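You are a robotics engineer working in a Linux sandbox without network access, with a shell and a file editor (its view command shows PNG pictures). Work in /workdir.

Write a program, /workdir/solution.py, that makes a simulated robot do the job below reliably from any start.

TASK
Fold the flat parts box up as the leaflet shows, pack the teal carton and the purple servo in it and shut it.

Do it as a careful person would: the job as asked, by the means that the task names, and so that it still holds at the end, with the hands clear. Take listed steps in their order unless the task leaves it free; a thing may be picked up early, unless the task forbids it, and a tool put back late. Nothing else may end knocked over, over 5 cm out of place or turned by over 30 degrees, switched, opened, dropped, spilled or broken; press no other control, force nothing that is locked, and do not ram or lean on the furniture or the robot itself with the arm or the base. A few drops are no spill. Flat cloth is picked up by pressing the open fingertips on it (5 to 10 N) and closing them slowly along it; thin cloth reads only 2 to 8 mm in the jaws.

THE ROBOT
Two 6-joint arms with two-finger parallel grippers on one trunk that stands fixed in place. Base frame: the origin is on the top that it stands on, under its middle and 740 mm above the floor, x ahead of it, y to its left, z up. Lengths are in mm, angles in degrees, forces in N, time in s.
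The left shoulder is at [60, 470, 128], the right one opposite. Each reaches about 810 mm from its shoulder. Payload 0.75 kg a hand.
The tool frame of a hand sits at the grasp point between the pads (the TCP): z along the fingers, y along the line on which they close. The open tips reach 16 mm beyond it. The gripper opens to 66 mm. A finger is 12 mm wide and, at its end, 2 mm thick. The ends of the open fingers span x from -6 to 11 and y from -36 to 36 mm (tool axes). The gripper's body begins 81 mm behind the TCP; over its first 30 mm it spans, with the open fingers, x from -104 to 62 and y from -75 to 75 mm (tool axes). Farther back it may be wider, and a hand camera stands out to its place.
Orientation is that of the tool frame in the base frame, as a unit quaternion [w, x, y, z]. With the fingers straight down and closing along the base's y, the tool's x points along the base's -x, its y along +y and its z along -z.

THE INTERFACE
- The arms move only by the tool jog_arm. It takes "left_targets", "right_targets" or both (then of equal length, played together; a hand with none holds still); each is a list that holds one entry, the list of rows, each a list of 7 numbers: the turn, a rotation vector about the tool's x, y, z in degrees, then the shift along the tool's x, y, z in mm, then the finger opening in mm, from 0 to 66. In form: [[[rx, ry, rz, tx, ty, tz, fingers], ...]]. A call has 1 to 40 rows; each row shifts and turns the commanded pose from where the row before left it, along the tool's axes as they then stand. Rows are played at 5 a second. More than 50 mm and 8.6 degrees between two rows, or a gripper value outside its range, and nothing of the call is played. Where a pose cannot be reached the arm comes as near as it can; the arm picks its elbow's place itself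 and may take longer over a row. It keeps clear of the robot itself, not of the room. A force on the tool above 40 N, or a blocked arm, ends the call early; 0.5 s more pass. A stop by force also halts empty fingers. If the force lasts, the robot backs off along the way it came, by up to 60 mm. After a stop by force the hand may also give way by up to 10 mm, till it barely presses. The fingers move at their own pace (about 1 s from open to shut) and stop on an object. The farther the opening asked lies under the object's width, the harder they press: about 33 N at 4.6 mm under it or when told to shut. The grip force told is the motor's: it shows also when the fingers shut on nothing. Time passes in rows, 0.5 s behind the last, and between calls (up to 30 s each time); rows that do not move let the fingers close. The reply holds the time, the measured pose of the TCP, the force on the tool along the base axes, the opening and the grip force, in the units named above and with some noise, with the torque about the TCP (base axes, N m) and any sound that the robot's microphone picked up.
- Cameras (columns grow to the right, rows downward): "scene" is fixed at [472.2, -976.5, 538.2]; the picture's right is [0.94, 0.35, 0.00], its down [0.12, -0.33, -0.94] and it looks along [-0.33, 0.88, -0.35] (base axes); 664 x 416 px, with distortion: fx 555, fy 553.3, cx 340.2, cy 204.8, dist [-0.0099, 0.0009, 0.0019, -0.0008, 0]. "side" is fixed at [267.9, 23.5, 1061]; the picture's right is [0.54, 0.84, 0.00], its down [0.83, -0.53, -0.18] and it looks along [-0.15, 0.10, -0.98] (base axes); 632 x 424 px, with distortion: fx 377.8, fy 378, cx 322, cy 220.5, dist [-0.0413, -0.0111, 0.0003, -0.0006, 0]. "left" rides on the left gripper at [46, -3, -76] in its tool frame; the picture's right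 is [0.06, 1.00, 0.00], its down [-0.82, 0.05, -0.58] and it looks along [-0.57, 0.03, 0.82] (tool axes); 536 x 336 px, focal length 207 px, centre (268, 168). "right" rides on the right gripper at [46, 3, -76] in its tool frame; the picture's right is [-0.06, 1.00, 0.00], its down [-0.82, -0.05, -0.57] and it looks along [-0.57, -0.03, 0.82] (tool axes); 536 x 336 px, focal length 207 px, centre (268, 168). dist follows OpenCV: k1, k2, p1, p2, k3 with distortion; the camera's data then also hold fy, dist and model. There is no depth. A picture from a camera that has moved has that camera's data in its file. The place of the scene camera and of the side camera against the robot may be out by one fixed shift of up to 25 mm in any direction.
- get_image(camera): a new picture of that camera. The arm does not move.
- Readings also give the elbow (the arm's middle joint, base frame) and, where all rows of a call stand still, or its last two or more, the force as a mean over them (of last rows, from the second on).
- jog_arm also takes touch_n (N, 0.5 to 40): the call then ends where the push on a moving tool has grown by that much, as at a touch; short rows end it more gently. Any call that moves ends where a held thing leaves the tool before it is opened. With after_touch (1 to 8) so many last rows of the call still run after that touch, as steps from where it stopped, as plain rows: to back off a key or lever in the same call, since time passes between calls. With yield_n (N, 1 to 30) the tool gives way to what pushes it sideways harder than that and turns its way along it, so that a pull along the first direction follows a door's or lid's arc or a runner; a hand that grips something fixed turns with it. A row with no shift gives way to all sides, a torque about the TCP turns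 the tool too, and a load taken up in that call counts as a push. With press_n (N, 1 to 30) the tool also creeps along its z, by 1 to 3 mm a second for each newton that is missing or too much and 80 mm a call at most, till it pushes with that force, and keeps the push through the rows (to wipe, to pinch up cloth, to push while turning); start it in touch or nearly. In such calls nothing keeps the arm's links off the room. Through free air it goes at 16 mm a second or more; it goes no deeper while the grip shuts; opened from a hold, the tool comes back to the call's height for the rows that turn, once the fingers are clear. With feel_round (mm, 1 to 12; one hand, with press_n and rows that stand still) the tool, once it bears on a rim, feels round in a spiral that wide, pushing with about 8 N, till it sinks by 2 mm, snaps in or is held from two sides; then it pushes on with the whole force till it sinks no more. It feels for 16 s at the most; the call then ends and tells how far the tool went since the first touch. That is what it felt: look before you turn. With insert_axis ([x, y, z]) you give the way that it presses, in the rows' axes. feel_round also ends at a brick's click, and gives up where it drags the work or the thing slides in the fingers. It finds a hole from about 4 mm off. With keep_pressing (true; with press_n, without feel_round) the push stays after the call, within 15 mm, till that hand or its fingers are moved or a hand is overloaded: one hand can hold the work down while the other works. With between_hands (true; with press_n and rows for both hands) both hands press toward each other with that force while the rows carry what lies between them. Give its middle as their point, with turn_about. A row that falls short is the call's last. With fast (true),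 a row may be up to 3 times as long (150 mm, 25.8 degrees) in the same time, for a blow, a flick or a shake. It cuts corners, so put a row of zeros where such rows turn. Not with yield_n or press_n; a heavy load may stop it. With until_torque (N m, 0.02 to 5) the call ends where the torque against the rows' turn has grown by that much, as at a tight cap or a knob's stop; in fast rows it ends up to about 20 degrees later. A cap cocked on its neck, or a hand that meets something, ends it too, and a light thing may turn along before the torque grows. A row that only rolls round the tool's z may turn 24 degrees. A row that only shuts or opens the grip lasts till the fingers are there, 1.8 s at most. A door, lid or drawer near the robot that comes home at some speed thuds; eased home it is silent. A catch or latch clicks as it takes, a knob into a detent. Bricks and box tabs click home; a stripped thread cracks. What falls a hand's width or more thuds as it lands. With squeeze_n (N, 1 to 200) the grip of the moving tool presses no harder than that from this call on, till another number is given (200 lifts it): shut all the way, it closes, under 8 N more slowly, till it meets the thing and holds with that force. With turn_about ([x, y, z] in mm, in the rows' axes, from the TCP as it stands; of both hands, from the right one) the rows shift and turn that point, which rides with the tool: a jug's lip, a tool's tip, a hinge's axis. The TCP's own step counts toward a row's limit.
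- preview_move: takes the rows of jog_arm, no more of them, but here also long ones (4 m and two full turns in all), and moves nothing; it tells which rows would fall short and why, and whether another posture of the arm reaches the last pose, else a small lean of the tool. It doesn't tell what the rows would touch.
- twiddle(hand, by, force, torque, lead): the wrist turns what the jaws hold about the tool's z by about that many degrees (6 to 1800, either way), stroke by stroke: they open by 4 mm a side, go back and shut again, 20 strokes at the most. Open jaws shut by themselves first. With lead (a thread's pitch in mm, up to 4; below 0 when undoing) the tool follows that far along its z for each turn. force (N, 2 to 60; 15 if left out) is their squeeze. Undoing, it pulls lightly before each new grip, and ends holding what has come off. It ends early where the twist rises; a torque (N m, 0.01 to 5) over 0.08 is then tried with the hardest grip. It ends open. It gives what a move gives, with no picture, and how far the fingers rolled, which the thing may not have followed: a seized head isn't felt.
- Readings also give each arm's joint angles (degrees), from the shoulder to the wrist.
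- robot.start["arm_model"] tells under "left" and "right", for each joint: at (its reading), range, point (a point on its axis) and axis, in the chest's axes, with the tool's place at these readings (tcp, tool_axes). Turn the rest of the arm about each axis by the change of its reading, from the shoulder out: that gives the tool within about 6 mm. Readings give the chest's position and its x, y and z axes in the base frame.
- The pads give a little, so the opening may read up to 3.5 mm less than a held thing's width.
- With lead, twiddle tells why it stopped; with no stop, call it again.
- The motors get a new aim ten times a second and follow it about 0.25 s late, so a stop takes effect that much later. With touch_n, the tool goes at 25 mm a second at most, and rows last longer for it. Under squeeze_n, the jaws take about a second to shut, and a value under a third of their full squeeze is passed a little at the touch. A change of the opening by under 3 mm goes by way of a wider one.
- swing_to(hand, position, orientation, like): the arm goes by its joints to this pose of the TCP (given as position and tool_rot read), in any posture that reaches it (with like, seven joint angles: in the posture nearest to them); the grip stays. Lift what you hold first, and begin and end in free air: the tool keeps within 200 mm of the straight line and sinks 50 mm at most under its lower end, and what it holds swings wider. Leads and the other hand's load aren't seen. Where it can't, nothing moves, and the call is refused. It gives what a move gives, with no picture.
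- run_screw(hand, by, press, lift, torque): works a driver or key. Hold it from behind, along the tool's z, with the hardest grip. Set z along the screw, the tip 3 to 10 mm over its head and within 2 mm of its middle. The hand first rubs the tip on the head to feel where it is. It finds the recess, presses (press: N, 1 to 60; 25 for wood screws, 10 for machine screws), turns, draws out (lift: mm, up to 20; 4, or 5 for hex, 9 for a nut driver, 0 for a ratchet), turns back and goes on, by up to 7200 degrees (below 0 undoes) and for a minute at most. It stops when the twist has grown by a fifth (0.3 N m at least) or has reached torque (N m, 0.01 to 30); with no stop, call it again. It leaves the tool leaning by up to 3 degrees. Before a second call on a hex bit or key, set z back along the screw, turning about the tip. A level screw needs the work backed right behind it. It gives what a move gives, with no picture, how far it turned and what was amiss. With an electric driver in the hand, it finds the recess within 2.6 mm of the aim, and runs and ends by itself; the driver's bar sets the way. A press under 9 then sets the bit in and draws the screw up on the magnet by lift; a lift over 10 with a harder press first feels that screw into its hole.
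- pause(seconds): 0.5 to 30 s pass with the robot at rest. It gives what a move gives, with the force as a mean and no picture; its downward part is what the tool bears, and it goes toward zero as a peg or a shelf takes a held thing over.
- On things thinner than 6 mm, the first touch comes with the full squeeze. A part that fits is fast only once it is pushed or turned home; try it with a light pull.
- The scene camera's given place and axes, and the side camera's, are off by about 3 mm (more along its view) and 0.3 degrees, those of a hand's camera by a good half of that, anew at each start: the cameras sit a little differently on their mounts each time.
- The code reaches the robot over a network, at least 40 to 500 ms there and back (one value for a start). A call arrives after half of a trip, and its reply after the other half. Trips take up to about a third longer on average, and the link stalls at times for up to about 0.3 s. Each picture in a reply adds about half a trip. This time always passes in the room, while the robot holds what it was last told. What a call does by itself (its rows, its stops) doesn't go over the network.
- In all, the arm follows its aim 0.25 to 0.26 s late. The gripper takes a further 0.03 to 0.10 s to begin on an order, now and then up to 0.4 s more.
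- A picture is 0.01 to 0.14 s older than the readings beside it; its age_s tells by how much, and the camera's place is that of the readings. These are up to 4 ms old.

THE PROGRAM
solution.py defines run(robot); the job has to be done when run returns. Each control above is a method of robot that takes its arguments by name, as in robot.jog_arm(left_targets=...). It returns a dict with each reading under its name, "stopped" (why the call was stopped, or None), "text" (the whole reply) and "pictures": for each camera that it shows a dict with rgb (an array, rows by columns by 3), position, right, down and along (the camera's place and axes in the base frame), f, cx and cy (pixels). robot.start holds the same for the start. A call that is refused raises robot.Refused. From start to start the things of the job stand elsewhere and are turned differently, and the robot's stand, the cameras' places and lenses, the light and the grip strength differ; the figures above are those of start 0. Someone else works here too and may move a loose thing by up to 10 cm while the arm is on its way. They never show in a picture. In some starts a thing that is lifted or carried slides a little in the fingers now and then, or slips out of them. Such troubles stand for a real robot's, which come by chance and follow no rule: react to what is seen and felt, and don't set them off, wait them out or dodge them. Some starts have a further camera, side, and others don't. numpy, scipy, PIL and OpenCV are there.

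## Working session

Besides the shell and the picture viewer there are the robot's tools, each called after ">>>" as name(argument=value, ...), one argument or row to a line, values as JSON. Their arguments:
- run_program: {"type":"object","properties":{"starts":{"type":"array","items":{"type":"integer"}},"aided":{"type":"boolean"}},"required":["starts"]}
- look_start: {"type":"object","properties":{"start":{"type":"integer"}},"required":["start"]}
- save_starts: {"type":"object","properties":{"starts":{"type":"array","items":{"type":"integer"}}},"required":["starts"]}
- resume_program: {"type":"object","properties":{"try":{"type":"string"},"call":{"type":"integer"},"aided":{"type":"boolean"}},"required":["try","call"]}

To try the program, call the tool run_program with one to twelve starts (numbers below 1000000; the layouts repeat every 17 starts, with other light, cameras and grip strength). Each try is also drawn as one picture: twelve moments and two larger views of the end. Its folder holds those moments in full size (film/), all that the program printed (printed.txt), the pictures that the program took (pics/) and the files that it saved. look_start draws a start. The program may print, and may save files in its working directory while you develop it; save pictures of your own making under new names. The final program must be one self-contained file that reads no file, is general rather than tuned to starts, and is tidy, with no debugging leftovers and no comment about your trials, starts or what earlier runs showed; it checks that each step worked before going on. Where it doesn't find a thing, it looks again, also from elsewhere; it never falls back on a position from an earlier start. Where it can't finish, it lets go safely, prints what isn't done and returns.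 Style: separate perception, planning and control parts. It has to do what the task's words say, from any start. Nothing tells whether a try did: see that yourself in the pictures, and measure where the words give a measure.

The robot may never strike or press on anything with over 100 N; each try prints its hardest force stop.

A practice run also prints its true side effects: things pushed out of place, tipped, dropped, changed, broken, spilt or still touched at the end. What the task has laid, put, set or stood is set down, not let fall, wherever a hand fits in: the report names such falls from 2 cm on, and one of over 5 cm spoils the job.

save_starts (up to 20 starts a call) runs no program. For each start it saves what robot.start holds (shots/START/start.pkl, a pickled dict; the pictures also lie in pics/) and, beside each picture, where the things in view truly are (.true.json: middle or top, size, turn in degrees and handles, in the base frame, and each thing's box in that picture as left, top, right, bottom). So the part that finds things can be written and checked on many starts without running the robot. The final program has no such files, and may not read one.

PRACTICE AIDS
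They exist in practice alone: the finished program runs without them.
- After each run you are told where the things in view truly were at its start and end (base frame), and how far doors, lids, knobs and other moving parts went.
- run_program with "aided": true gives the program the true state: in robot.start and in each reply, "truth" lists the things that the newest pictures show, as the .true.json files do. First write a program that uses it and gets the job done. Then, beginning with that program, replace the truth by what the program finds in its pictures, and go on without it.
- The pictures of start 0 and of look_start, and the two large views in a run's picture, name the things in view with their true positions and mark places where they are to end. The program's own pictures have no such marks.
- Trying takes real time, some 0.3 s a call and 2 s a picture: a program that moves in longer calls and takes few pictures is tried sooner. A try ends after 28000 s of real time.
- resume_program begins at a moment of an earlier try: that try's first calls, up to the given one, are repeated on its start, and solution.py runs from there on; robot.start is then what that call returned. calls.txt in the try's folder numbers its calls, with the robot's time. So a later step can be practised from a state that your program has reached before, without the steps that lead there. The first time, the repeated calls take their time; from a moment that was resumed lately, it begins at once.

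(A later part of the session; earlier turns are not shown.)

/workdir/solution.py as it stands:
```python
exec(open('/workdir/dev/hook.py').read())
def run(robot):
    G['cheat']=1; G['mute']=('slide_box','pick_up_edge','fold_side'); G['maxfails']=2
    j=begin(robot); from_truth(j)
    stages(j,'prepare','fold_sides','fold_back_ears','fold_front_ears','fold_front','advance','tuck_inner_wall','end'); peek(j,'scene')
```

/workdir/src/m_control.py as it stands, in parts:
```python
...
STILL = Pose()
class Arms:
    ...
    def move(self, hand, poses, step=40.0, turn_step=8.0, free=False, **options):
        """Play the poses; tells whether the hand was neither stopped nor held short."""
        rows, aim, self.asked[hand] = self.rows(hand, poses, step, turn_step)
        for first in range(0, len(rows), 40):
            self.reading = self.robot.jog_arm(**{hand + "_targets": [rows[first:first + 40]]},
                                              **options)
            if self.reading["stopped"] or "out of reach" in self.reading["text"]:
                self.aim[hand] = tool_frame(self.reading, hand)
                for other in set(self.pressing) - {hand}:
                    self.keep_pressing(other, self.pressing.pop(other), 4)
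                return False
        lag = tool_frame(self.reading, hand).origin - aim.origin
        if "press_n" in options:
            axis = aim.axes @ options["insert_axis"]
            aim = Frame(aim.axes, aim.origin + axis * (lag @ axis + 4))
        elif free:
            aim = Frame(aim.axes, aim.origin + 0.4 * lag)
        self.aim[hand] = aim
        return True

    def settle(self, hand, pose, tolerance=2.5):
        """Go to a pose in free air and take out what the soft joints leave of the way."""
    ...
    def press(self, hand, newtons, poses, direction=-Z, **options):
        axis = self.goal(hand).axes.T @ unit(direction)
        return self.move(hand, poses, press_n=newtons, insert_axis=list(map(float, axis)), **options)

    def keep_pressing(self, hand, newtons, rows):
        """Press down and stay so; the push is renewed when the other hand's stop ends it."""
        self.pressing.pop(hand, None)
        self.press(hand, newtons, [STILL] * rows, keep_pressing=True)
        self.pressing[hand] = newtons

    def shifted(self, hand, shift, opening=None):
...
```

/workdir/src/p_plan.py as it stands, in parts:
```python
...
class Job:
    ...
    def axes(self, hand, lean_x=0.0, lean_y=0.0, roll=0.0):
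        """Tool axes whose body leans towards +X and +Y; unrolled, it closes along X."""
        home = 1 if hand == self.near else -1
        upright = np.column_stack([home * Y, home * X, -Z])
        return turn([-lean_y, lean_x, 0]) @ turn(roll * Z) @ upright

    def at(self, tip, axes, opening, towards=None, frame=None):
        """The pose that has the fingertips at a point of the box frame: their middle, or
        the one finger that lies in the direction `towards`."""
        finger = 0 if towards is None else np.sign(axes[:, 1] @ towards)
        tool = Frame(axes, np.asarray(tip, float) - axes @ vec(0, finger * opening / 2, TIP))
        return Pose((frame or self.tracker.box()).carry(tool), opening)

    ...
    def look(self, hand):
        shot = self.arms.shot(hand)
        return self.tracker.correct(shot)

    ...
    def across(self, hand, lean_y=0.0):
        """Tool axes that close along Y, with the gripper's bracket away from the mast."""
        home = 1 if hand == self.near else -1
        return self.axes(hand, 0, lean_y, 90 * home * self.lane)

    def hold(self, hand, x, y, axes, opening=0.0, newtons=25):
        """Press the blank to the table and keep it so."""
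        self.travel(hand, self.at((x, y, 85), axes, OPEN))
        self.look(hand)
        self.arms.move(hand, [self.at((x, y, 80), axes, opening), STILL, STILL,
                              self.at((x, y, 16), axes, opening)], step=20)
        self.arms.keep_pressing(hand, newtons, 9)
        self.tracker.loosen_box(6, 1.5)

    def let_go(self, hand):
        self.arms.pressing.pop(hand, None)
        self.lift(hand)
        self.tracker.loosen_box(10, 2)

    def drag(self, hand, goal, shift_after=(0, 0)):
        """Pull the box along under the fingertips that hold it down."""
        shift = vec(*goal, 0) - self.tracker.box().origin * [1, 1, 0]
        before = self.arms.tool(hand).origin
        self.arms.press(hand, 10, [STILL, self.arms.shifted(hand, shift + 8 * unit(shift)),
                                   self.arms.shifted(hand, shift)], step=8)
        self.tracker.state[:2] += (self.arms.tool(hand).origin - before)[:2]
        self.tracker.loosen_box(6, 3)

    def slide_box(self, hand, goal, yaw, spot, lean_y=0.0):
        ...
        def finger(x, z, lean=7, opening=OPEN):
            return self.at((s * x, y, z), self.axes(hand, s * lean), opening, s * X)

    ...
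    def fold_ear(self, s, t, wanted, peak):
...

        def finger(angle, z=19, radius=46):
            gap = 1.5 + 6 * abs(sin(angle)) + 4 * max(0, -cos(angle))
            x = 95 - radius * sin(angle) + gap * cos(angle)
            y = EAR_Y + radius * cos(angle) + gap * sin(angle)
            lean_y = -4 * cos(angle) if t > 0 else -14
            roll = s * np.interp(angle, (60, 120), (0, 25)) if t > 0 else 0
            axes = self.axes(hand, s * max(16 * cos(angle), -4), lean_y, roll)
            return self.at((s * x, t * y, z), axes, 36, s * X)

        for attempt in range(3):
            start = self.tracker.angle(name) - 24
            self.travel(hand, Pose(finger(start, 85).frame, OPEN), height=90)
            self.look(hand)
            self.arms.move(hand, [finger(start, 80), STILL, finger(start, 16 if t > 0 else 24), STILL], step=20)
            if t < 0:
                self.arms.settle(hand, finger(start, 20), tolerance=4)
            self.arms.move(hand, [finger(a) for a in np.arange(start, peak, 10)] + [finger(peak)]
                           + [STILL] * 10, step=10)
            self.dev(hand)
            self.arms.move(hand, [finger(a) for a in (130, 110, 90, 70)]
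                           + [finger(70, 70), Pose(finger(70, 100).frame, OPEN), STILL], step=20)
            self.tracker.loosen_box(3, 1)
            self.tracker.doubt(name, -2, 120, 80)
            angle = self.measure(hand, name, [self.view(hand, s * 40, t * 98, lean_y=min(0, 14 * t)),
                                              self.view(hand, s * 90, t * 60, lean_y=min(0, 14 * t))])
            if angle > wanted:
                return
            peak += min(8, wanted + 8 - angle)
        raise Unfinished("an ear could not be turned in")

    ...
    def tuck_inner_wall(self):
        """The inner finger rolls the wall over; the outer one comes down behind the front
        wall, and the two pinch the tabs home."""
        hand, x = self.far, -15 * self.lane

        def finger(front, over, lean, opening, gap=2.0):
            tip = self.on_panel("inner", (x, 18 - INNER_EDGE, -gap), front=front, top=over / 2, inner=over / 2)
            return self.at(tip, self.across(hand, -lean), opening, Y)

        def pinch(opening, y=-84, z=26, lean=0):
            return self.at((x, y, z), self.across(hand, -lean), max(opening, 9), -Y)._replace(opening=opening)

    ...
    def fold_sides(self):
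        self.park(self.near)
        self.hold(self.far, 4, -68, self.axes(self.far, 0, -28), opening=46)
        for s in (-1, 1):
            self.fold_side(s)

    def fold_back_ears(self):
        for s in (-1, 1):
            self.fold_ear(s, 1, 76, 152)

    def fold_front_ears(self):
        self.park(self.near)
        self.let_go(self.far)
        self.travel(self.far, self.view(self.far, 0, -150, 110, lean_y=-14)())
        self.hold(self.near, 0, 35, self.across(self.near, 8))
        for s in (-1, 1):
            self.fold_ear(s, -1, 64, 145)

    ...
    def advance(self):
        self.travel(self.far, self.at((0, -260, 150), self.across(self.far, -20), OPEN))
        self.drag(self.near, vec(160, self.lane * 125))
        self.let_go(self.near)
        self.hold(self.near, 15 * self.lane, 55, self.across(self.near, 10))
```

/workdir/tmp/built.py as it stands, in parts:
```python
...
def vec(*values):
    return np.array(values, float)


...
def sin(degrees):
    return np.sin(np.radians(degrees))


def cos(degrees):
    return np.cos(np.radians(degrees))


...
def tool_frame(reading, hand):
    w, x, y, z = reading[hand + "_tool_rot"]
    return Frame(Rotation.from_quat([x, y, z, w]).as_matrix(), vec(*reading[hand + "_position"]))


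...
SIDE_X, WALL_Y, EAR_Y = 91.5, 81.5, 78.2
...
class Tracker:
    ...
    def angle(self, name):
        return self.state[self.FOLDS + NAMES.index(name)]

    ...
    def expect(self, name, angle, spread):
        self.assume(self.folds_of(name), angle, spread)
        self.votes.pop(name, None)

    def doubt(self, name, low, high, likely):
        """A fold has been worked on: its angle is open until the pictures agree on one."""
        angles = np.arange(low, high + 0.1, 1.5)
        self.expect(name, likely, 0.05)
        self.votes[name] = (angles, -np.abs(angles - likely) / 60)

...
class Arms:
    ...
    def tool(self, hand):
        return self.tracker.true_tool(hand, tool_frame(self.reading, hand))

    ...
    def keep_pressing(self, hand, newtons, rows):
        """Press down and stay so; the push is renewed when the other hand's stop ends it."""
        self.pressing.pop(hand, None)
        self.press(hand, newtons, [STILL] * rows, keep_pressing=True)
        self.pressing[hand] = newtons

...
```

```bash
cd /workdir; W=170 dev/L
```

```text
/workdir/runs/031_start12
#1 from_truth69 F (-16 -392 205) lag(-1 1 0) F(-6 6 4) g66 
== prepare call 1 t1
 L1r 46/125 (152 -131 173) T(150 -128 172)
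 L2r 55/146 (150 -195 178) T(150 -193 176)
== fold_sides call 9 t16
 L3l 49/123 (151 -194 177) T(150 -193 176)
#14 keep_pressing628 F (-1 -57 8) lag(-5 10 4) F(1 -10 26) g46 
 L4r 25/54 (149 -203 177) T(152 -206 177)
 picked 28
 L5r 24/54 (139 -210 175) T(140 -212 174) s-=10/10
 L6r 24/61 (138 -214 174) T(137 -215 172) s-=46/46[8]
 L7r 26/67 (136 -214 173) T(136 -215 172) s-=79/79[3]
 L8r 29/61 (135 -214 172) T(136 -215 172) s-=79/79[9]
 L9r 25/55 (139 -214 172) T(136 -216 172)
 picked 24
 L10r 26/55 (155 -216 175) T(154 -215 175) s+=7/7
 L11r 25/55 (158 -216 176) T(159 -215 177) s+=47/49[9]
 L12r 31/62 (160 -217 176) T(159 -215 177) s+=79/79[7]
== fold_back_ears call 71 t129
 L13r 75/172 (158 -216 176) T(159 -215 177)
#74 fold_ear853 N (-101 118 23) lag(-1 -1 3) F(-1 -0 5) g36 
#75 fold_ear856 N (-49 36 19) lag(1 2 1) F(4 5 2) g36 
 now T(159 -215 2 177 0) e-+=147 s-=72 s+=79
#77 fold_ear859 N (-34 101 98) lag(2 2 -4) F(-1 -1 -6) g66 
 L14r 60/152 (160 -218 176) T(158 -215 177) s-=72/80 e-+=82/82[3]
 L15r 70/158 (160 -218 176) T(158 -215 177) e-+=82/82[7]
 L16r 79/174 (164 -218 177) T(158 -215 177)
#83 fold_ear853 N (99 116 22) lag(-1 -3 2) F(1 0 6) g36 
#85 keep_pressing628 F (3 -71 8) lag(-13 18 4) F(1 -7 34) g46 
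#85 fold_ear856 N (84 121 24) lag(-0 0 -0) F(3 -7 -4) g36 q(104 -25 154 -17 62 24) 
 now T(158 -215 2 177 0) e-+=82
#88 keep_pressing628 F (-1 -63 9) lag(-16 26 4) F(3 -15 18) g46 
#88 fold_ear859 N (63 90 13) lag(-0 0 -0) F(-1 -4 -3) g40 q(77 -19 150 -3 54 -36) 
 L17r 14/43 (165 -221 177) T(169 -218 177) s+=86/79 e++=34/37[1]
 L18r 67/164 (165 -224 177) T(170 -225 178) s+=79/84 e++=23/22[3]
 L19r 49/122 (166 -225 177) T(170 -226 178) e++=23/22[5]
 L20r 62/167 (168 -224 178) T(170 -226 178)
#97 keep_pressing628 F (0 -58 9) lag(-19 36 4) F(3 -16 27) g46 
#97 fold_ear853 N (81 123 85) lag(-0 0 -0) F(3 -5 2) g36 q(102 -37 149 -16 79 16) 
UNFINISHED dev: too many failed moves
 peek scene ('(171 -228 2 178)', 0) e++=23 s+=79 s-=72 e-+=82
98 177.0 s get_image
/workdir/runs/031_start4
#1 from_truth69 F (-68 -454 204) lag(1 3 -0) F(-3 7 2) g66 
== prepare call 1 t2
 L1r 42/128 (183 -204 -176) T(182 -202 -176)
 L2r 54/146 (145 -190 183) T(141 -186 -176)
== fold_sides call 8 t13
 L3l 65/142 (143 -190 183) T(141 -186 -176)
#13 keep_pressing628 F (1 -56 8) lag(-2 10 4) F(0 -8 25) g46 
 L4r 24/55 (140 -197 182) T(143 -200 -176)
 picked 28
 L5r 22/49 (131 -205 180) T(132 -208 -179) s-=10/10
 L6r 23/61 (130 -209 179) T(129 -210 179) s-=50/50[9]
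 L7r 25/65 (128 -208 179) T(129 -210 179) s-=80/79[4]
 L8r 24/59 (133 -212 180) T(129 -211 179)
 picked 22
 L9r 25/54 (151 -212 182) T(149 -210 -178) s+=5/5
 picked 28
 L10r 27/62 (161 -210 184) T(159 -209 -176) s+=14/11
 L11r 24/53 (161 -213 184) T(160 -209 -176) s+=55/56[6]
 L12r 33/66 (161 -213 184) T(160 -209 -176) s+=79/79[5]
== fold_back_ears call 87 t134
 L13r 74/168 (159 -212 184) T(159 -209 -176)
#90 fold_ear853 N (-101 117 23) lag(-1 -1 3) F(-2 -2 5) g36 
#91 fold_ear856 N (-45 36 18) lag(5 2 -0) F(4 6 1) g36 
 now T(159 -209 2 -176 0) e-+=146 s-=73 s+=79
#93 fold_ear859 N (-32 101 99) lag(4 1 -3) F(0 0 -6) g66 
 L14r 56/153 (160 -213 184) T(159 -209 -176) s-=72/80 e-+=80/80[4]
 L15r 68/155 (159 -213 184) T(159 -209 -176) e-+=80/80[8]
 L16r 79/177 (162 -213 185) T(159 -209 -176)
#100 keep_pressing628 F (1 -69 8) lag(-17 21 6) F(-2 -9 32) g46 
#100 fold_ear853 N (100 118 47) lag(0 0 -0) F(0 -0 5) g36 q(105 -31 153 -15 67 19) 
#102 keep_pressing628 F (1 -69 8) lag(-17 21 6) F(-2 -8 32) g46 
#102 fold_ear856 N (100 118 45) lag(-0 0 -0) F(1 -0 6) g36 q(105 -31 154 -15 67 19) 
 now T(159 -209 2 -176 0) e-+=80
#105 keep_pressing628 F (-0 -58 9) lag(-18 31 6) F(0 -13 16) g46 
#105 fold_ear859 N (69 77 13) lag(0 0 -0) F(0 -3 0) g36 q(74 -16 149 1 52 -43) 
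UNFINISHED dev: too many failed moves
 peek scene ('(175 -214 2 -172)', 0) e++=6 s+=84 s-=72 e-+=80
106 164.2 s get_image
```

```bash
cd /workdir; python3 - <<'E'
s=open('src/p_plan.py').read()
s=s.replace("lean_y = -4 * cos(angle) if t > 0 else -14","lean_y = -12 * max(0, cos(angle)) if t > 0 else -14")
s=s.replace("s * max(16 * cos(angle), -4), lean_y","s * max(16 * cos(angle), -10), lean_y")
s=s.replace('''            self.tracker.doubt(name, -2, 120, 80)
''','''            self.tracker.expect(("side", s), self.tracker.angle(("side", s)) - 2, 4)
            self.tracker.doubt(name, -2, 120, 80)
''')
s=s.replace('''    def drag(self, hand, goal, shift_after=(0, 0)):''','''    def drag(self, hand, goal):''')
s=s.replace('''        self.tracker.state[:2] += (self.arms.tool(hand).origin - before)[:2]
''','''        self.tracker.state[:2] += (self.arms.tool(hand).origin - before)[:2]
        self.arms.keep_pressing(hand, 25, 4)
''')
s=s.replace('''    def fold_back_ears(self):
''','''    def fold_back_ears(self):
        self.drag(self.far, vec(160, self.lane * 175))
''')
s=s.replace('''        self.hold(self.near, 0, 35, self.across(self.near, 8))
''','''        self.hold(self.near, 0, 35, self.across(self.near, 8))
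        self.drag(self.near, vec(165, self.lane * 200))
''')
open('src/p_plan.py','w').write(s)
E
python3 -c "exec(open('/workdir/dev/lib.py').read())"
```

```text
(no output)
```

>>> run_program(
  starts=[4,12],
  aided=true,
)

```text
start 4: the program ran to its end; ended at 199 s after 123 calls; force stops 3, the hardest at 46 N; side effects: post box is still touched; post box right back ear is still touched; picture: runs/032_start4/film.png
truly, at the start (base frame, mm): flat parts box middle [182.0, -202.0, 2.0], turned -176.0 degrees; teal carton middle [59.0, 181.0, 8.0], turned -84.0 degrees; flat parts box inside top [182.0, -204.0, 3.0], turned -176.0 degrees; purple servo middle [138.0, 244.0, 10.0], turned -82.0 degrees; flat parts box left front ear middle [294.0, -86.0, 2.0], turned to -0.0 degrees (shut 90.0, open 0.0); red t-shirt middle [337.0, 247.0, 40.0]; flat parts box inner wall middle [169.0, -27.0, 2.0], turned to -0.0 degrees (shut 90.0, open 0.0); box leaflet middle [470.0, -198.0, 133.0], turned -81.0 degrees; flat parts box wall top middle [172.0, -59.0, 2.0], turned to -0.0 degrees (shut 90.0, open 0.0); white basket middle [325.0, 265.0, 30.0], turned -90.0 degrees; flat parts box front wall middle [174.0, -91.0, 2.0], turned to -0.0 degrees (shut 90.0, open 0.0); flat parts box left side middle [303.0, -193.0, 2.0], turned to 0.0 degrees (shut 90.0, open 0.0); flat parts box left back ear middle [310.0, -300.0, 2.0], turned to 0.0 degrees (shut 90.0, open 0.0); flat parts box back wall middle [191.0, -312.0, 2.0], turned to -0.0 degrees (shut 90.0, open 0.0); flat parts box left lid wing middle [308.0, -413.0, 2.0], turned to 0.0 degrees (shut 90.0, open 0.0); flat parts box lid middle [198.0, -418.0, 2.0], turned to 0.0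 degrees (shut 90.0, open 0.0)
truly, at the end (base frame, mm): flat parts box middle [181.0, -165.0, 2.0], turned -165.0 degrees; teal carton middle [59.0, 181.0, 8.0], turned -84.0 degrees; flat parts box inside top [182.0, -167.0, 3.0], turned -165.0 degrees; purple servo middle [138.0, 244.0, 10.0], turned -82.0 degrees; flat parts box right back ear middle [130.0, -288.0, 31.0], turned to 22.7 degrees (shut 90.0, open 0.0); flat parts box back wall middle [210.0, -272.0, 2.0], turned to 0.0 degrees (shut 90.0, open 0.0); flat parts box right side middle [92.0, -189.0, 31.0], turned to 88.4 degrees (shut 90.0, open 0.0); flat parts box front wall middle [153.0, -58.0, 2.0], turned to 0.1 degrees (shut 90.0, open 0.0); flat parts box right front ear middle [65.0, -84.0, 31.0], turned to 1.2 degrees (shut 90.0, open 0.0); flat parts box wall top middle [144.0, -27.0, 2.0], turned to 0.8 degrees (shut 90.0, open 0.0); flat parts box left side middle [279.0, -139.0, 29.0], turned to 70.5 degrees (shut 90.0, open 0.0); flat parts box right lid wing middle [132.0, -405.0, 2.0], turned to 0.2 degrees (shut 90.0, open 0.0); flat parts box lid middle [237.0, -374.0, 2.0], turned to -0.0 degrees (shut 90.0, open 0.0); flat parts box left back ear middle [273.0, -225.0, 39.0], turned to 84.1 degrees (shut 90.0, open 0.0); flat parts box left front ear middle [252.0, -35.0, 29.0], turned to -0.5 degrees (shut 90.0, open 0.0); flat parts box inner wall middle [136.0, 4.0, 2.0], turned to -0.0 degrees (shut 90.0, open 0.0)
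truly, parts that move: flat parts box left front ear turns from 90 (shut) to 0 (open) degrees: -0 at the start, -12.1 to -0 on the way, -0.5 at the end; flat parts box inner wall turns from 90 (shut) to 0 (open) degrees: -0 at the start, -0 to -0 on the way, -0 at the end; flat parts box wall top turns from 90 (shut) to 0 (open) degrees: -0 at the start, -0 to 1.3 on the way, 0.8 at the end; flat parts box front wall turns from 90 (shut) to 0 (open) degrees: -0 at the start, -0 to 1.5 on the way, 0.1 at the end; flat parts box left side turns from 90 (shut) to 0 (open) degrees: 0 at the start, 0 to 140.7 on the way, 70.5 at the end; flat parts box left back ear turns from 90 (shut) to 0 (open) degrees: 0 at the start, -12.1 to 152.4 on the way, 84.1 at the end; flat parts box back wall turns from 90 (shut) to 0 (open) degrees: -0 at the start, -3.7 to -0 on the way, 0 at the end; flat parts box left lid wing turns from 90 (shut) to 0 (open) degrees: 0 at the start, 0 to 0.1 on the way, 0.1 at the end

start 12: the program ran to its end; ended at 180 s after 96 calls; force stops 3, the hardest at 47 N; side effects: post box is still touched; post box right back ear is still touched; picture: runs/032_start12/film.png
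truly, at the start (base frame, mm): flat parts box middle [150.0, -128.0, 2.0], turned 172.0 degrees; teal carton middle [18.0, 239.0, 8.0], turned 15.0 degrees; flat parts box inside top [150.0, -130.0, 3.0], turned 172.0 degrees; purple servo middle [119.0, 213.0, 10.0], turned -28.0 degrees; red t-shirt middle [337.0, 247.0, 40.0]; flat parts box left side middle [270.0, -146.0, 2.0], turned to 0.0 degrees (shut 90.0, open 0.0); box leaflet middle [475.0, -232.0, 133.0], turned -89.0 degrees; flat parts box left front ear middle [285.0, -40.0, 2.0], turned to -0.0 degrees (shut 90.0, open 0.0); white basket middle [325.0, 265.0, 30.0], turned -90.0 degrees; flat parts box left back ear middle [254.0, -253.0, 2.0], turned to 0.0 degrees (shut 90.0, open 0.0); flat parts box front wall middle [167.0, -19.0, 2.0], turned to -0.0 degrees (shut 90.0, open 0.0); flat parts box wall top middle [171.0, 13.0, 2.0], turned to -0.0 degrees (shut 90.0, open 0.0); flat parts box inner wall middle [176.0, 45.0, 2.0], turned to -0.0 degrees (shut 90.0, open 0.0); flat parts box back wall middle [134.0, -238.0, 2.0], turned to -0.0 degrees (shut 90.0, open 0.0); flat parts box left lid wing middle [226.0, -362.0, 2.0], turned to 0.0 degrees (shut 90.0, open 0.0); flat parts box right side middle [31.0, -111.0, 2.0], turned to -0.0 degrees (shut 90.0, open 0.0)
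truly, at the end (base frame, mm): flat parts box middle [174.0, -187.0, 2.0], turned -177.0 degrees; teal carton middle [18.0, 239.0, 8.0], turned 15.0 degrees; flat parts box inside top [174.0, -189.0, 3.0], turned -177.0 degrees; purple servo middle [119.0, 213.0, 10.0], turned -28.0 degrees; flat parts box right back ear middle [99.0, -296.0, 31.0], turned to 25.0 degrees (shut 90.0, open 0.0); flat parts box front wall middle [169.0, -76.0, 2.0], turned to 0.2 degrees (shut 90.0, open 0.0); flat parts box right side middle [82.0, -191.0, 31.0], turned to 89.3 degrees (shut 90.0, open 0.0); flat parts box wall top middle [167.0, -44.0, 2.0], turned to 1.0 degrees (shut 90.0, open 0.0); flat parts box right front ear middle [76.0, -84.0, 31.0], turned to -1.9 degrees (shut 90.0, open 0.0); flat parts box back wall middle [179.0, -298.0, 2.0], turned to 0.0 degrees (shut 90.0, open 0.0); flat parts box inner wall middle [166.0, -12.0, 2.0], turned to -0.0 degrees (shut 90.0, open 0.0); flat parts box left front ear middle [271.0, -75.0, 29.0], turned to -0.5 degrees (shut 90.0, open 0.0); flat parts box left side middle [276.0, -182.0, 29.0], turned to 69.1 degrees (shut 90.0, open 0.0); flat parts box left back ear middle [252.0, -265.0, 39.0], turned to 83.8 degrees (shut 90.0, open 0.0); flat parts box right lid wing middle [75.0, -412.0, 2.0], turned to 0.2 degrees (shut 90.0, open 0.0); flat parts box lid middle [184.0, -403.0, 2.0], turned to -0.0 degrees (shut 90.0, open 0.0)
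truly, parts that move: flat parts box left side turns from 90 (shut) to 0 (open) degrees: 0 at the start, 0 to 139.4 on the way, 69.1 at the end; flat parts box left front ear turns from 90 (shut) to 0 (open) degrees: -0 at the start, -9.4 to -0 on the way, -0.5 at the end; flat parts box left back ear turns from 90 (shut) to 0 (open) degrees: 0 at the start, -9.4 to 150.3 on the way, 83.8 at the end; flat parts box front wall turns from 90 (shut) to 0 (open) degrees: -0 at the start, -0 to 1.2 on the way, 0.2 at the end; flat parts box wall top turns from 90 (shut) to 0 (open) degrees: -0 at the start, -0 to 1.1 on the way, 1 at the end; flat parts box inner wall turns from 90 (shut) to 0 (open) degrees: -0 at the start, -0 to -0 on the way, -0 at the end; flat parts box back wall turns from 90 (shut) to 0 (open) degrees: -0 at the start, -2.7 to -0 on the way, 0 at the end; flat parts box left lid wing turns from 90 (shut) to 0 (open) degrees: 0 at the start, 0 to 0.1 on the way, 0 at the end
```

```bash
cd /workdir; W=170 dev/L | awk '/== fold_sides/{p=0} /runs|== fold_back/{p=1} p'
```

```text
/workdir/runs/032_start12
#1 from_truth69 F (-16 -392 205) lag(-1 1 0) F(-6 6 4) g66 
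== prepare call 1 t1
 L1r 46/125 (152 -131 173) T(150 -128 172)
 L2r 56/148 (150 -195 178) T(150 -193 177)
== fold_back_ears call 70 t129
#71 drag731 F (13 -120 8) lag(-2 11 4) F(3 -11 17) g46 
#72 keep_pressing628 F (1 -68 8) lag(-2 12 4) F(2 -13 30) g46 
 L12r 76/164 (147 -168 175) T(148 -168 175) e+-=-4/0
#75 fold_ear854 N (-101 117 25) lag(-1 -2 5) F(-1 -0 4) g36 
#77 keep_pressing628 F (-3 -62 9) lag(-5 19 4) F(3 -13 20) g46 
#77 fold_ear857 N (-55 87 12) lag(0 1 0) F(-3 -3 -3) g40 q(63 -4 136 -11 53 16) 
 now T(146 -169 2 178 0) e-+=65 s-=91 e+-=-2 s+=77
#79 fold_ear860 N (-34 100 99) lag(2 1 -3) F(-0 -1 -7) g66 
 L13r 64/146 (147 -175 179) T(147 -175 179) s-=76/77 e-+=61/60[4]
 L14r 70/166 (147 -175 179) T(147 -176 179)
#83 fold_ear854 N (-56 116 24) lag(-1 -2 4) F(-1 -1 4) g36 
#84 fold_ear857 N (-54 32 17) lag(2 2 1) F(3 7 1) g36 
 now T(148 -177 2 179 0) e-+=150 s-=70
#86 fold_ear860 N (-35 101 98) lag(1 1 -4) F(-1 -2 -7) g66 
 L15r 63/153 (149 -178 179) T(148 -177 179) s-=69/71 e-+=84/86[4]
 L16r 69/157 (151 -177 180) T(148 -178 179)
#90 fold_ear854 N (100 117 24) lag(-0 -1 4) F(1 -0 5) g36 
#92 keep_pressing628 F (-8 -53 9) lag(-8 37 4) F(2 -15 19) g46 
#92 fold_ear857 N (48 104 15) lag(0 1 0) F(0 -1 -3) g40 q(76 -12 144 -2 57 -34) 
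 now T(162 -177 2 -178 0) e++=32 s+=88 e-+=84
#95 keep_pressing628 F (-13 -38 10) lag(-13 51 4) F(2 -12 17) g46 
#95 fold_ear860 N (54 88 8) lag(0 1 -0) F(-1 -3 -3) g40 q(71 -6 139 6 59 -53) 
UNFINISHED dev: too many failed moves
 peek scene ('(174 -186 2 -177)', 0) e++=26 s+=89 e+-=-2 s-=69 e-+=84
96 180.1 s get_image
/workdir/runs/032_start4
#1 from_truth69 F (-68 -454 205) lag(1 2 0) F(-3 7 2) g66 
== prepare call 1 t2
 L1r 42/128 (183 -204 -176) T(182 -202 -176)
 L2r 54/147 (144 -190 183) T(140 -185 -177)
== fold_back_ears call 86 t134
#87 drag731 F (9 -115 8) lag(-6 12 5) F(-1 -4 15) g46 
#88 keep_pressing628 F (1 -68 8) lag(-6 13 5) F(1 -16 33) g46 
 L13r 77/162 (143 -167 182) T(146 -168 -178)
#91 fold_ear854 N (-100 114 25) lag(0 -4 5) F(-2 -0 5) g36 
#93 keep_pressing628 F (-3 -58 9) lag(-7 22 5) F(3 -18 20) g46 
#93 fold_ear857 N (-50 101 15) lag(-0 1 -0) F(-3 0 -2) g37 q(58 -5 136 -5 53 -6) 
 now T(145 -170 3 -178 1) e-+=54 back=-3 s-=94 s+=78
#95 fold_ear860 N (-34 101 98) lag(2 2 -4) F(0 -0 -8) g66 
 L14r 67/150 (138 -169 185) T(136 -169 -174) e-+=30/30[3] e+-=8/0
 L15r 67/146 (138 -170 185) T(136 -169 -174) e-+=30/30[8]
 L16r 60/148 (138 -169 185) T(136 -169 -174)
#101 fold_ear854 N (-77 122 25) lag(-2 -2 4) F(-2 -2 4) g36 
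#102 fold_ear857 N (-53 32 16) lag(3 2 -0) F(4 6 0) g36 
 now T(136 -170 2 -174 0) e-+=152 s-=72 back=0 e+-=6 lid=-0
#104 fold_ear860 N (-32 102 97) lag(4 3 -5) F(-0 -1 -8) g66 
 L17r 59/151 (140 -172 185) T(137 -170 -174) s-=70/73 e-+=85/86[4]
 L18r 62/151 (140 -172 185) T(137 -170 -174) e-+=85/86[9] e+-=5/8
 L19r 59/150 (141 -173 186) T(137 -171 -174)
#110 fold_ear854 N (99 115 22) lag(-1 -3 2) F(1 -1 6) g36 
#112 keep_pressing628 F (-3 -41 10) lag(1 45 5) F(1 -14 17) g46 
#112 fold_ear857 N (47 103 12) lag(-0 1 -0) F(-1 -5 -3) g40 q(77 -12 144 -2 55 -34) 
 now T(153 -171 2 -171 0) e++=22 s+=88 e+-=1 e-+=84
#114 fold_ear860 N (36 103 97) lag(-0 3 -5) F(-1 -0 -8) g66 
 L20r 51/152 (170 -172 192) T(167 -168 -167) e+-=1/8 e++=17/16[3]
 L21r 58/150 (169 -172 192) T(167 -168 -167) e++=17/18[7]
 L22r 53/147 (171 -172 193) T(167 -169 -167)
#120 fold_ear854 N (85 122 24) lag(-0 -1 3) F(0 -2 6) g36 
#122 keep_pressing628 F (13 -21 10) lag(-2 67 7) F(-1 -14 16) g46 
#122 fold_ear857 N (48 107 15) lag(1 1 -1) F(-3 -5 -2) g41 q(66 -10 143 -5 54 -47) 
UNFINISHED dev: too many failed moves
 peek scene ('(181 -165 2 -165)', 0) e++=23 s+=88 e+-=1 s-=70 e-+=84
123 198.8 s get_image
```

```bash
cd /workdir; python3 - <<'E'
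s=open('src/p_plan.py').read()
i=s.index("        def finger(angle, z=19, radius=46):"); k=s.index("        for attempt in range(3):\n            start")
s=s[:i]+'''        def finger(angle, z=None, radius=46):
            gap = 1.5 + 6 * abs(sin(angle)) + 4 * max(0, -cos(angle))
            x = 96 - radius * sin(angle) + gap * cos(angle)
            y = EAR_Y + radius * cos(angle) + gap * sin(angle)
            z = z or np.interp(angle, (-20, 0, 30, 60, 90, 120, 150), (14, 18, 26, 31, 31, 25, 18))
            lean_x = np.interp(angle, (0, 45, 90, 150), (18, 14, 0, -8))
            lean_y = np.interp(angle, (0, 40, 90, 130), (-4, 5, 5, 0)) if t > 0 else -14
            roll = s * np.interp(angle, (60, 120), (0, 25)) if t > 0 else 0
            return self.at((s * x, t * y, z), self.axes(hand, s * lean_x, lean_y, roll), 36, s * X)

'''+s[k:]
s=s.replace("finger(start, 16 if t > 0 else 24), STILL]","finger(start, None if t > 0 else 24), STILL]").replace("self.arms.settle(hand, finger(start, 20), tolerance=4)","self.arms.settle(hand, finger(start), tolerance=4)")
open('src/p_plan.py','w').write(s)
s=open('src/m_control.py').read()
s=s.replace('''                self.aim[hand] = tool_frame(self.reading, hand)
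                for other in set(self.pressing) - {hand}:
                    self.keep_pressing(other, self.pressing.pop(other), 4)
''','''                self.aim[hand] = tool_frame(self.reading, hand)
                for other in set(self.pressing) - {hand} if self.reading["stopped"] else ():
                    self.aim[other] = tool_frame(self.reading, other)
                    self.keep_pressing(other, self.pressing.pop(other), 4)
''')
open('src/m_control.py','w').write(s)
E
python3 -c "exec(open('/workdir/dev/lib.py').read())"; sed -n 76,77p runs/032_start12/calls.txt | cut -c1-400
```

```text
76 143.1 s jog_arm
77 144.7 s jog_arm
```

>>> run_program(
  starts=[4,12],
  aided=true,
)

```text
start 4: the program ran to its end; ended at 194 s after 117 calls; force stops 2, the hardest at 59 N; side effects: post box is still touched; post box left front ear is still touched; picture: runs/033_start4/film.png
truly, at the start (base frame, mm): flat parts box middle [182.0, -202.0, 2.0], turned -176.0 degrees; teal carton middle [59.0, 181.0, 8.0], turned -84.0 degrees; flat parts box inside top [182.0, -204.0, 3.0], turned -176.0 degrees; purple servo middle [138.0, 244.0, 10.0], turned -82.0 degrees; flat parts box left front ear middle [294.0, -86.0, 2.0], turned to -0.0 degrees (shut 90.0, open 0.0); red t-shirt middle [337.0, 247.0, 40.0]; flat parts box inner wall middle [169.0, -27.0, 2.0], turned to -0.0 degrees (shut 90.0, open 0.0); box leaflet middle [470.0, -198.0, 133.0], turned -81.0 degrees; flat parts box wall top middle [172.0, -59.0, 2.0], turned to -0.0 degrees (shut 90.0, open 0.0); white basket middle [325.0, 265.0, 30.0], turned -90.0 degrees; flat parts box front wall middle [174.0, -91.0, 2.0], turned to -0.0 degrees (shut 90.0, open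 0.0); flat parts box left side middle [303.0, -193.0, 2.0], turned to 0.0 degrees (shut 90.0, open 0.0); flat parts box left back ear middle [310.0, -300.0, 2.0], turned to 0.0 degrees (shut 90.0, open 0.0); flat parts box back wall middle [191.0, -312.0, 2.0], turned to -0.0 degrees (shut 90.0, open 0.0); flat parts box left lid wing middle [308.0, -413.0, 2.0], turned to 0.0 degrees (shut 90.0, open 0.0); flat parts box lid middle [198.0, -418.0, 2.0], turned to 0.0 degrees (shut 90.0, open 0.0)
truly, at the end (base frame, mm): flat parts box middle [168.0, -192.0, 2.0], turned -176.0 degrees; teal carton middle [59.0, 181.0, 8.0], turned -84.0 degrees; flat parts box inside top [168.0, -194.0, 3.0], turned -176.0 degrees; purple servo middle [138.0, 244.0, 10.0], turned -82.0 degrees; flat parts box left front ear middle [236.0, -127.0, 33.0], turned to 126.1 degrees (shut 90.0, open 0.0); flat parts box front wall middle [161.0, -82.0, 2.0], turned to 0.1 degrees (shut 90.0, open 0.0); flat parts box back wall middle [175.0, -303.0, 2.0], turned to 0.0 degrees (shut 90.0, open 0.0); flat parts box left back ear middle [240.0, -270.0, 34.0], turned to 81.8 degrees (shut 90.0, open 0.0); flat parts box wall top middle [159.0, -50.0, 2.0], turned to 0.0 degrees (shut 90.0, open 0.0); flat parts box left side middle [263.0, -186.0, 30.0], turned to 82.9 degrees (shut 90.0, open 0.0); flat parts box right back ear middle [102.0, -279.0, 37.0], turned to 83.0 degrees (shut 90.0, open 0.0); flat parts box right side middle [69.0, -199.0, 30.0], turned to 74.0 degrees (shut 90.0, open 0.0); flat parts box inner wall middle [157.0, -18.0, 2.0], turned to 0.0 degrees (shut 90.0, open 0.0); flat parts box right front ear middle [62.0, -91.0, 30.0], turned to 1.2 degrees (shut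 90.0, open 0.0); flat parts box lid middle [182.0, -408.0, 2.0], turned to -0.0 degrees (shut 90.0, open 0.0); flat parts box left lid wing middle [292.0, -404.0, 2.0], turned to 0.1 degrees (shut 90.0, open 0.0)
truly, parts that move: flat parts box left front ear turns from 90 (shut) to 0 (open) degrees: -0 at the start, -13.9 to 127.1 on the way, 126.1 at the end; flat parts box inner wall turns from 90 (shut) to 0 (open) degrees: -0 at the start, -0 to -0 on the way, 0 at the end; flat parts box wall top turns from 90 (shut) to 0 (open) degrees: -0 at the start, -0 to -0 on the way, 0 at the end; flat parts box front wall turns from 90 (shut) to 0 (open) degrees: -0 at the start, -0 to 0.8 on the way, 0.1 at the end; flat parts box left side turns from 90 (shut) to 0 (open) degrees: 0 at the start, 0 to 141.5 on the way, 82.9 at the end; flat parts box left back ear turns from 90 (shut) to 0 (open) degrees: 0 at the start, -13.8 to 149.3 on the way, 81.8 at the end; flat parts box back wall turns from 90 (shut) to 0 (open) degrees: -0 at the start, -0.6 to 0.1 on the way, 0 at the end; flat parts box left lid wing turns from 90 (shut) to 0 (open) degrees: 0 at the start, 0 to 0.1 on the way, 0.1 at the end

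start 12: the program ran to its end; ended at 196 s after 103 calls; force stops 2, the hardest at 45 N; side effects: post box is still touched; picture: runs/033_start12/film.png
truly, at the start (base frame, mm): flat parts box middle [150.0, -128.0, 2.0], turned 172.0 degrees; teal carton middle [18.0, 239.0, 8.0], turned 15.0 degrees; flat parts box inside top [150.0, -130.0, 3.0], turned 172.0 degrees; purple servo middle [119.0, 213.0, 10.0], turned -28.0 degrees; red t-shirt middle [337.0, 247.0, 40.0]; flat parts box left side middle [270.0, -146.0, 2.0], turned to 0.0 degrees (shut 90.0, open 0.0); box leaflet middle [475.0, -232.0, 133.0], turned -89.0 degrees; flat parts box left front ear middle [285.0, -40.0, 2.0], turned to -0.0 degrees (shut 90.0, open 0.0); white basket middle [325.0, 265.0, 30.0], turned -90.0 degrees; flat parts box left back ear middle [254.0, -253.0, 2.0], turned to 0.0 degrees (shut 90.0, open 0.0); flat parts box front wall middle [167.0, -19.0, 2.0], turned to -0.0 degrees (shut 90.0, open 0.0); flat parts box wall top middle [171.0, 13.0, 2.0], turned to -0.0 degrees (shut 90.0, open 0.0); flat parts box inner wall middle [176.0, 45.0, 2.0], turned to -0.0 degrees (shut 90.0, open 0.0); flat parts box back wall middle [134.0, -238.0, 2.0], turned to -0.0 degrees (shut 90.0, open 0.0); flat parts box left lid wing middle [226.0, -362.0, 2.0], turned to 0.0 degrees (shut 90.0, open 0.0); flat parts box right side middle [31.0, -111.0, 2.0], turned to -0.0 degrees (shut 90.0, open 0.0)
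truly, at the end (base frame, mm): flat parts box middle [169.0, -181.0, 2.0], turned 173.0 degrees; teal carton middle [18.0, 239.0, 8.0], turned 15.0 degrees; flat parts box inside top [169.0, -183.0, 3.0], turned 173.0 degrees; purple servo middle [119.0, 213.0, 10.0], turned -28.0 degrees; flat parts box left front ear middle [283.0, -87.0, 29.0], turned to -0.8 degrees (shut 90.0, open 0.0); flat parts box back wall middle [155.0, -291.0, 2.0], turned to 0.1 degrees (shut 90.0, open 0.0); flat parts box left back ear middle [232.0, -273.0, 38.0], turned to 80.4 degrees (shut 90.0, open 0.0); flat parts box right back ear middle [86.0, -254.0, 38.0], turned to 82.0 degrees (shut 90.0, open 0.0); flat parts box left side middle [269.0, -194.0, 29.0], turned to 71.2 degrees (shut 90.0, open 0.0); flat parts box right side middle [69.0, -169.0, 29.0], turned to 71.3 degrees (shut 90.0, open 0.0); flat parts box front wall middle [182.0, -72.0, 2.0], turned to 0.2 degrees (shut 90.0, open 0.0); flat parts box wall top middle [186.0, -39.0, 2.0], turned to -0.1 degrees (shut 90.0, open 0.0); flat parts box inner wall middle [190.0, -8.0, 2.0], turned to -0.0 degrees (shut 90.0, open 0.0); flat parts box lid middle [143.0, -396.0, 2.0], turned to -0.2 degrees (shut 90.0, open 0.0); flat parts box right front ear middle [80.0, -62.0, 28.0], turned to -3.6 degrees (shut 90.0, open 0.0); flat parts box left lid wing middle [251.0, -413.0, 2.0], turned to 0.1 degrees (shut 90.0, open 0.0)
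truly, parts that move: flat parts box left side turns from 90 (shut) to 0 (open) degrees: 0 at the start, 0 to 139.2 on the way, 71.2 at the end; flat parts box left front ear turns from 90 (shut) to 0 (open) degrees: -0 at the start, -9 to -0 on the way, -0.8 at the end; flat parts box left back ear turns from 90 (shut) to 0 (open) degrees: 0 at the start, -9 to 145.6 on the way, 80.4 at the end; flat parts box front wall turns from 90 (shut) to 0 (open) degrees: -0 at the start, -0 to 1 on the way, 0.2 at the end; flat parts box wall top turns from 90 (shut) to 0 (open) degrees: -0 at the start, -0.1 to -0 on the way, -0.1 at the end; flat parts box inner wall turns from 90 (shut) to 0 (open) degrees: -0 at the start, -0 to -0 on the way, -0 at the end; flat parts box back wall turns from 90 (shut) to 0 (open) degrees: -0 at the start, -0.4 to 0.2 on the way, 0.1 at the end; flat parts box left lid wing turns from 90 (shut) to 0 (open) degrees: 0 at the start, 0 to 0.1 on the way, 0.1 at the end
```

```bash
cd /workdir; W=170 dev/L | awk '/== prepare/{p=0} /runs|== fold_back/{p=1} p'
```

```text
/workdir/runs/033_start12
#1 from_truth69 F (-16 -392 205) lag(-1 1 0) F(-6 6 4) g66 
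== fold_back_ears call 72 t132
#73 drag732 F (13 -118 8) lag(-2 11 4) F(3 -9 17) g46 
#74 keep_pressing629 F (1 -69 8) lag(-2 12 4) F(3 -13 32) g46 
 L13r 75/168 (141 -169 175) T(147 -168 174) e+-=-5/0
#77 fold_ear856 N (-103 117 23) lag(-1 -1 4) F(-0 -1 5) g36 
#78 fold_ear859 N (-52 36 17) lag(-1 3 1) F(1 6 2) g36 
 now T(147 -168 2 174 0) e-+=146 s-=74 e+-=-5 s+=78
#80 fold_ear862 N (-37 101 98) lag(1 2 -4) F(-2 -2 -6) g65 
 L14r 56/143 (144 -172 175) T(147 -169 174) s-=71/73 e-+=81/84[4] e+-=-5/-0
 L15r 67/159 (145 -172 175) T(147 -169 174) e-+=81/84[7] e+-=-5/-0
 L16r 79/168 (149 -171 175) T(148 -169 174) e+-=-5/-0
#86 fold_ear856 N (101 115 22) lag(-0 -3 2) F(2 -0 5) g36 
#87 fold_ear859 N (51 35 17) lag(-0 1 1) F(1 5 1) g36 
 now T(148 -170 2 174 0) e++=148 s+=74 e-+=81 s-=71
#89 fold_ear862 N (37 101 99) lag(-1 1 -3) F(-1 -2 -6) g66 
 L17r 64/158 (146 -173 175) T(148 -170 174) s+=71/74 e+-=-5/-0 e++=83/86[5]
== fold_front_ears call 90 t172
 L18r 43/91 (147 -164 175) T(147 -156 174)
#97 keep_pressing629 N (-3 28 4) lag(0 0 0) F(1 -0 -1) g0 q(70 -2 137 2 36 71) stopped in row 7 (right hand): the force on the tool passed its limit 
#98 drag732 N (-23 56 3) lag(-0 -5 4) F(3 5 13) g0 
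#99 keep_pressing629 N (-3 26 3) lag(0 0 0) F(1 3 4) g0 q(63 -6 143 4 33 62) stopped in row 3 (right hand): the force on the tool passed its limit 
 L19l 62/143 (169 -184 172) T(169 -182 173)
#102 fold_ear856 F (-102 -118 58) lag(0 0 0) F(12 -14 -1) g36 q(58 62 21 27 99 -37) left hand out of reach, approached as far as the arm can: row 4 (row 4: joint 2, 3 at 
UNFINISHED dev: too many failed moves
 peek scene ('(169 -181 2 173)', 0) e-+=80 e++=82 s-=71 s+=71 e+-=-4
103 196.2 s get_image
/workdir/runs/033_start4
#1 from_truth69 F (-68 -454 204) lag(1 3 -0) F(-3 7 2) g66 
== fold_back_ears call 86 t134
#87 drag732 F (9 -118 8) lag(-6 12 5) F(-0 -5 16) g46 
#88 keep_pressing629 F (1 -70 8) lag(-6 13 5) F(0 -17 32) g46 
 L13r 75/166 (142 -166 182) T(144 -166 -178)
#91 fold_ear856 N (-101 114 24) lag(-0 -4 4) F(-2 -1 6) g36 
#92 fold_ear859 N (-48 36 15) lag(3 2 -1) F(4 6 2) g36 
 now T(144 -168 2 -178 0) e-+=149 s-=74 s+=78
#94 fold_ear862 N (-33 100 99) lag(4 1 -3) F(0 -0 -7) g66 
 L14r 58/144 (143 -169 182) T(144 -168 -178) s-=72/74 e-+=83/85[4]
 L15r 78/176 (146 -170 183) T(144 -168 -178)
#98 fold_ear856 N (102 112 23) lag(1 -6 3) F(2 -1 6) g36 
#99 fold_ear859 N (51 35 16) lag(-0 1 0) F(1 8 0) g36 
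 now T(144 -169 2 -178 0) e++=151 s+=75 e-+=82 s-=72
#101 fold_ear862 N (39 102 100) lag(2 2 -2) F(1 -0 -7) g66 
 L16r 61/152 (142 -172 182) T(144 -169 -178) s+=74/75 e++=84/88[5]
== fold_front_ears call 102 t167
 L17r 45/98 (150 -170 185) T(149 -165 -175)
#109 keep_pressing629 N (-1 31 4) lag(0 0 0) F(0 0 0) g0 q(67 -2 138 6 38 58) stopped in row 6 (right hand): the force on the tool passed its limit 
#110 drag732 N (-15 56 4) lag(-2 -5 4) F(3 2 18) g0 
#111 keep_pressing629 N (-1 29 4) lag(0 0 0) F(2 1 2) g0 q(61 -6 142 8 36 50) stopped in row 4 (right hand): the force on the tool passed its limit 
 L18l 88/182 (173 -195 185) T(167 -188 -175)
#114 fold_ear856 F (-101 -116 27) lag(-0 3 -2) F(-1 1 4) g36 
#116 fold_ear859 F (-36 -61 16) lag(0 0 0) F(2 -20 1) g36 q(79 49 53 -6 62 -7) left hand out of reach, approached as far as the arm can: row 16 (row 16: the arm would mee
UNFINISHED dev: too many failed moves
 peek scene ('(168 -192 2 -176)', 0) e--=126 e-+=82 s-=83 e++=83 s+=74 e+-=1
117 193.4 s get_image
```

```bash
cd /workdir; python3 - <<'E'
s=open('src/p_plan.py').read()
s=s.replace("(-4, 5, 5, 0)) if t > 0 else -14","(-4, 5, 5, 0)) if t > 0 else -22")
s=s.replace("roll = s * np.interp(angle, (60, 120), (0, 25)) if t > 0 else 0","roll = s * t * np.interp(angle, (60, 120), (0, 25))")
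s=s.replace("lean_y=min(0, 14 * t)","lean_y=min(0, 22 * t)")
s=s.replace('''        self.hold(self.near, 0, 35, self.across(self.near, 8))
        self.drag(self.near, vec(165, self.lane * 200))
''','''        self.hold(self.near, 0, 55, self.across(self.near, 8))
        self.drag(self.near, vec(152, self.lane * 188))
''')
s=s.replace('''        self.arms.keep_pressing(hand, newtons, 9)
''','''        self.arms.press(hand, 7, [STILL] * 7)
        self.arms.keep_pressing(hand, newtons, 4)
''').replace("opening=0.0, newtons=25)","opening=0.0, newtons=20)").replace("self.arms.keep_pressing(hand, 25, 4)","self.arms.keep_pressing(hand, self.arms.pressing[hand], 4)").replace("opening=46)","opening=46, newtons=25)")
s=s.replace("self.drag(self.far, vec(160, self.lane * 175))","self.drag(self.far, vec(160, self.lane * 185))")
s=s.replace("self.drag(self.near, vec(160, self.lane * 125))","self.drag(self.near, vec(160, self.lane * 125))\n        self.look(self.far)").replace('''        self.let_go(self.near)
        self.hold(self.near, 15 * self.lane, 55, self.across(self.near, 10))
''','')
s=s.replace("hand, x = self.far, -15 * self.lane","hand, x = self.far, -22 * self.lane")
open('src/p_plan.py','w').write(s)
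s=open('src/m_control.py').read()
s=s.replace('''        self.press(hand, newtons, [STILL] * rows, keep_pressing=True)
        self.pressing[hand] = newtons
''','''        if not self.press(hand, newtons, [STILL] * rows, keep_pressing=True):
            newtons *= 0.6
            self.press(hand, newtons, [STILL] * (rows + 4), keep_pressing=True)
        self.pressing[hand] = newtons
''')
open('src/m_control.py','w').write(s)
E
sed -i "s/G\['maxfails'\]=2/G['maxfails']=4/" solution.py
python3 -c "exec(open('/workdir/dev/lib.py').read())"
```

```text
(no output)
```

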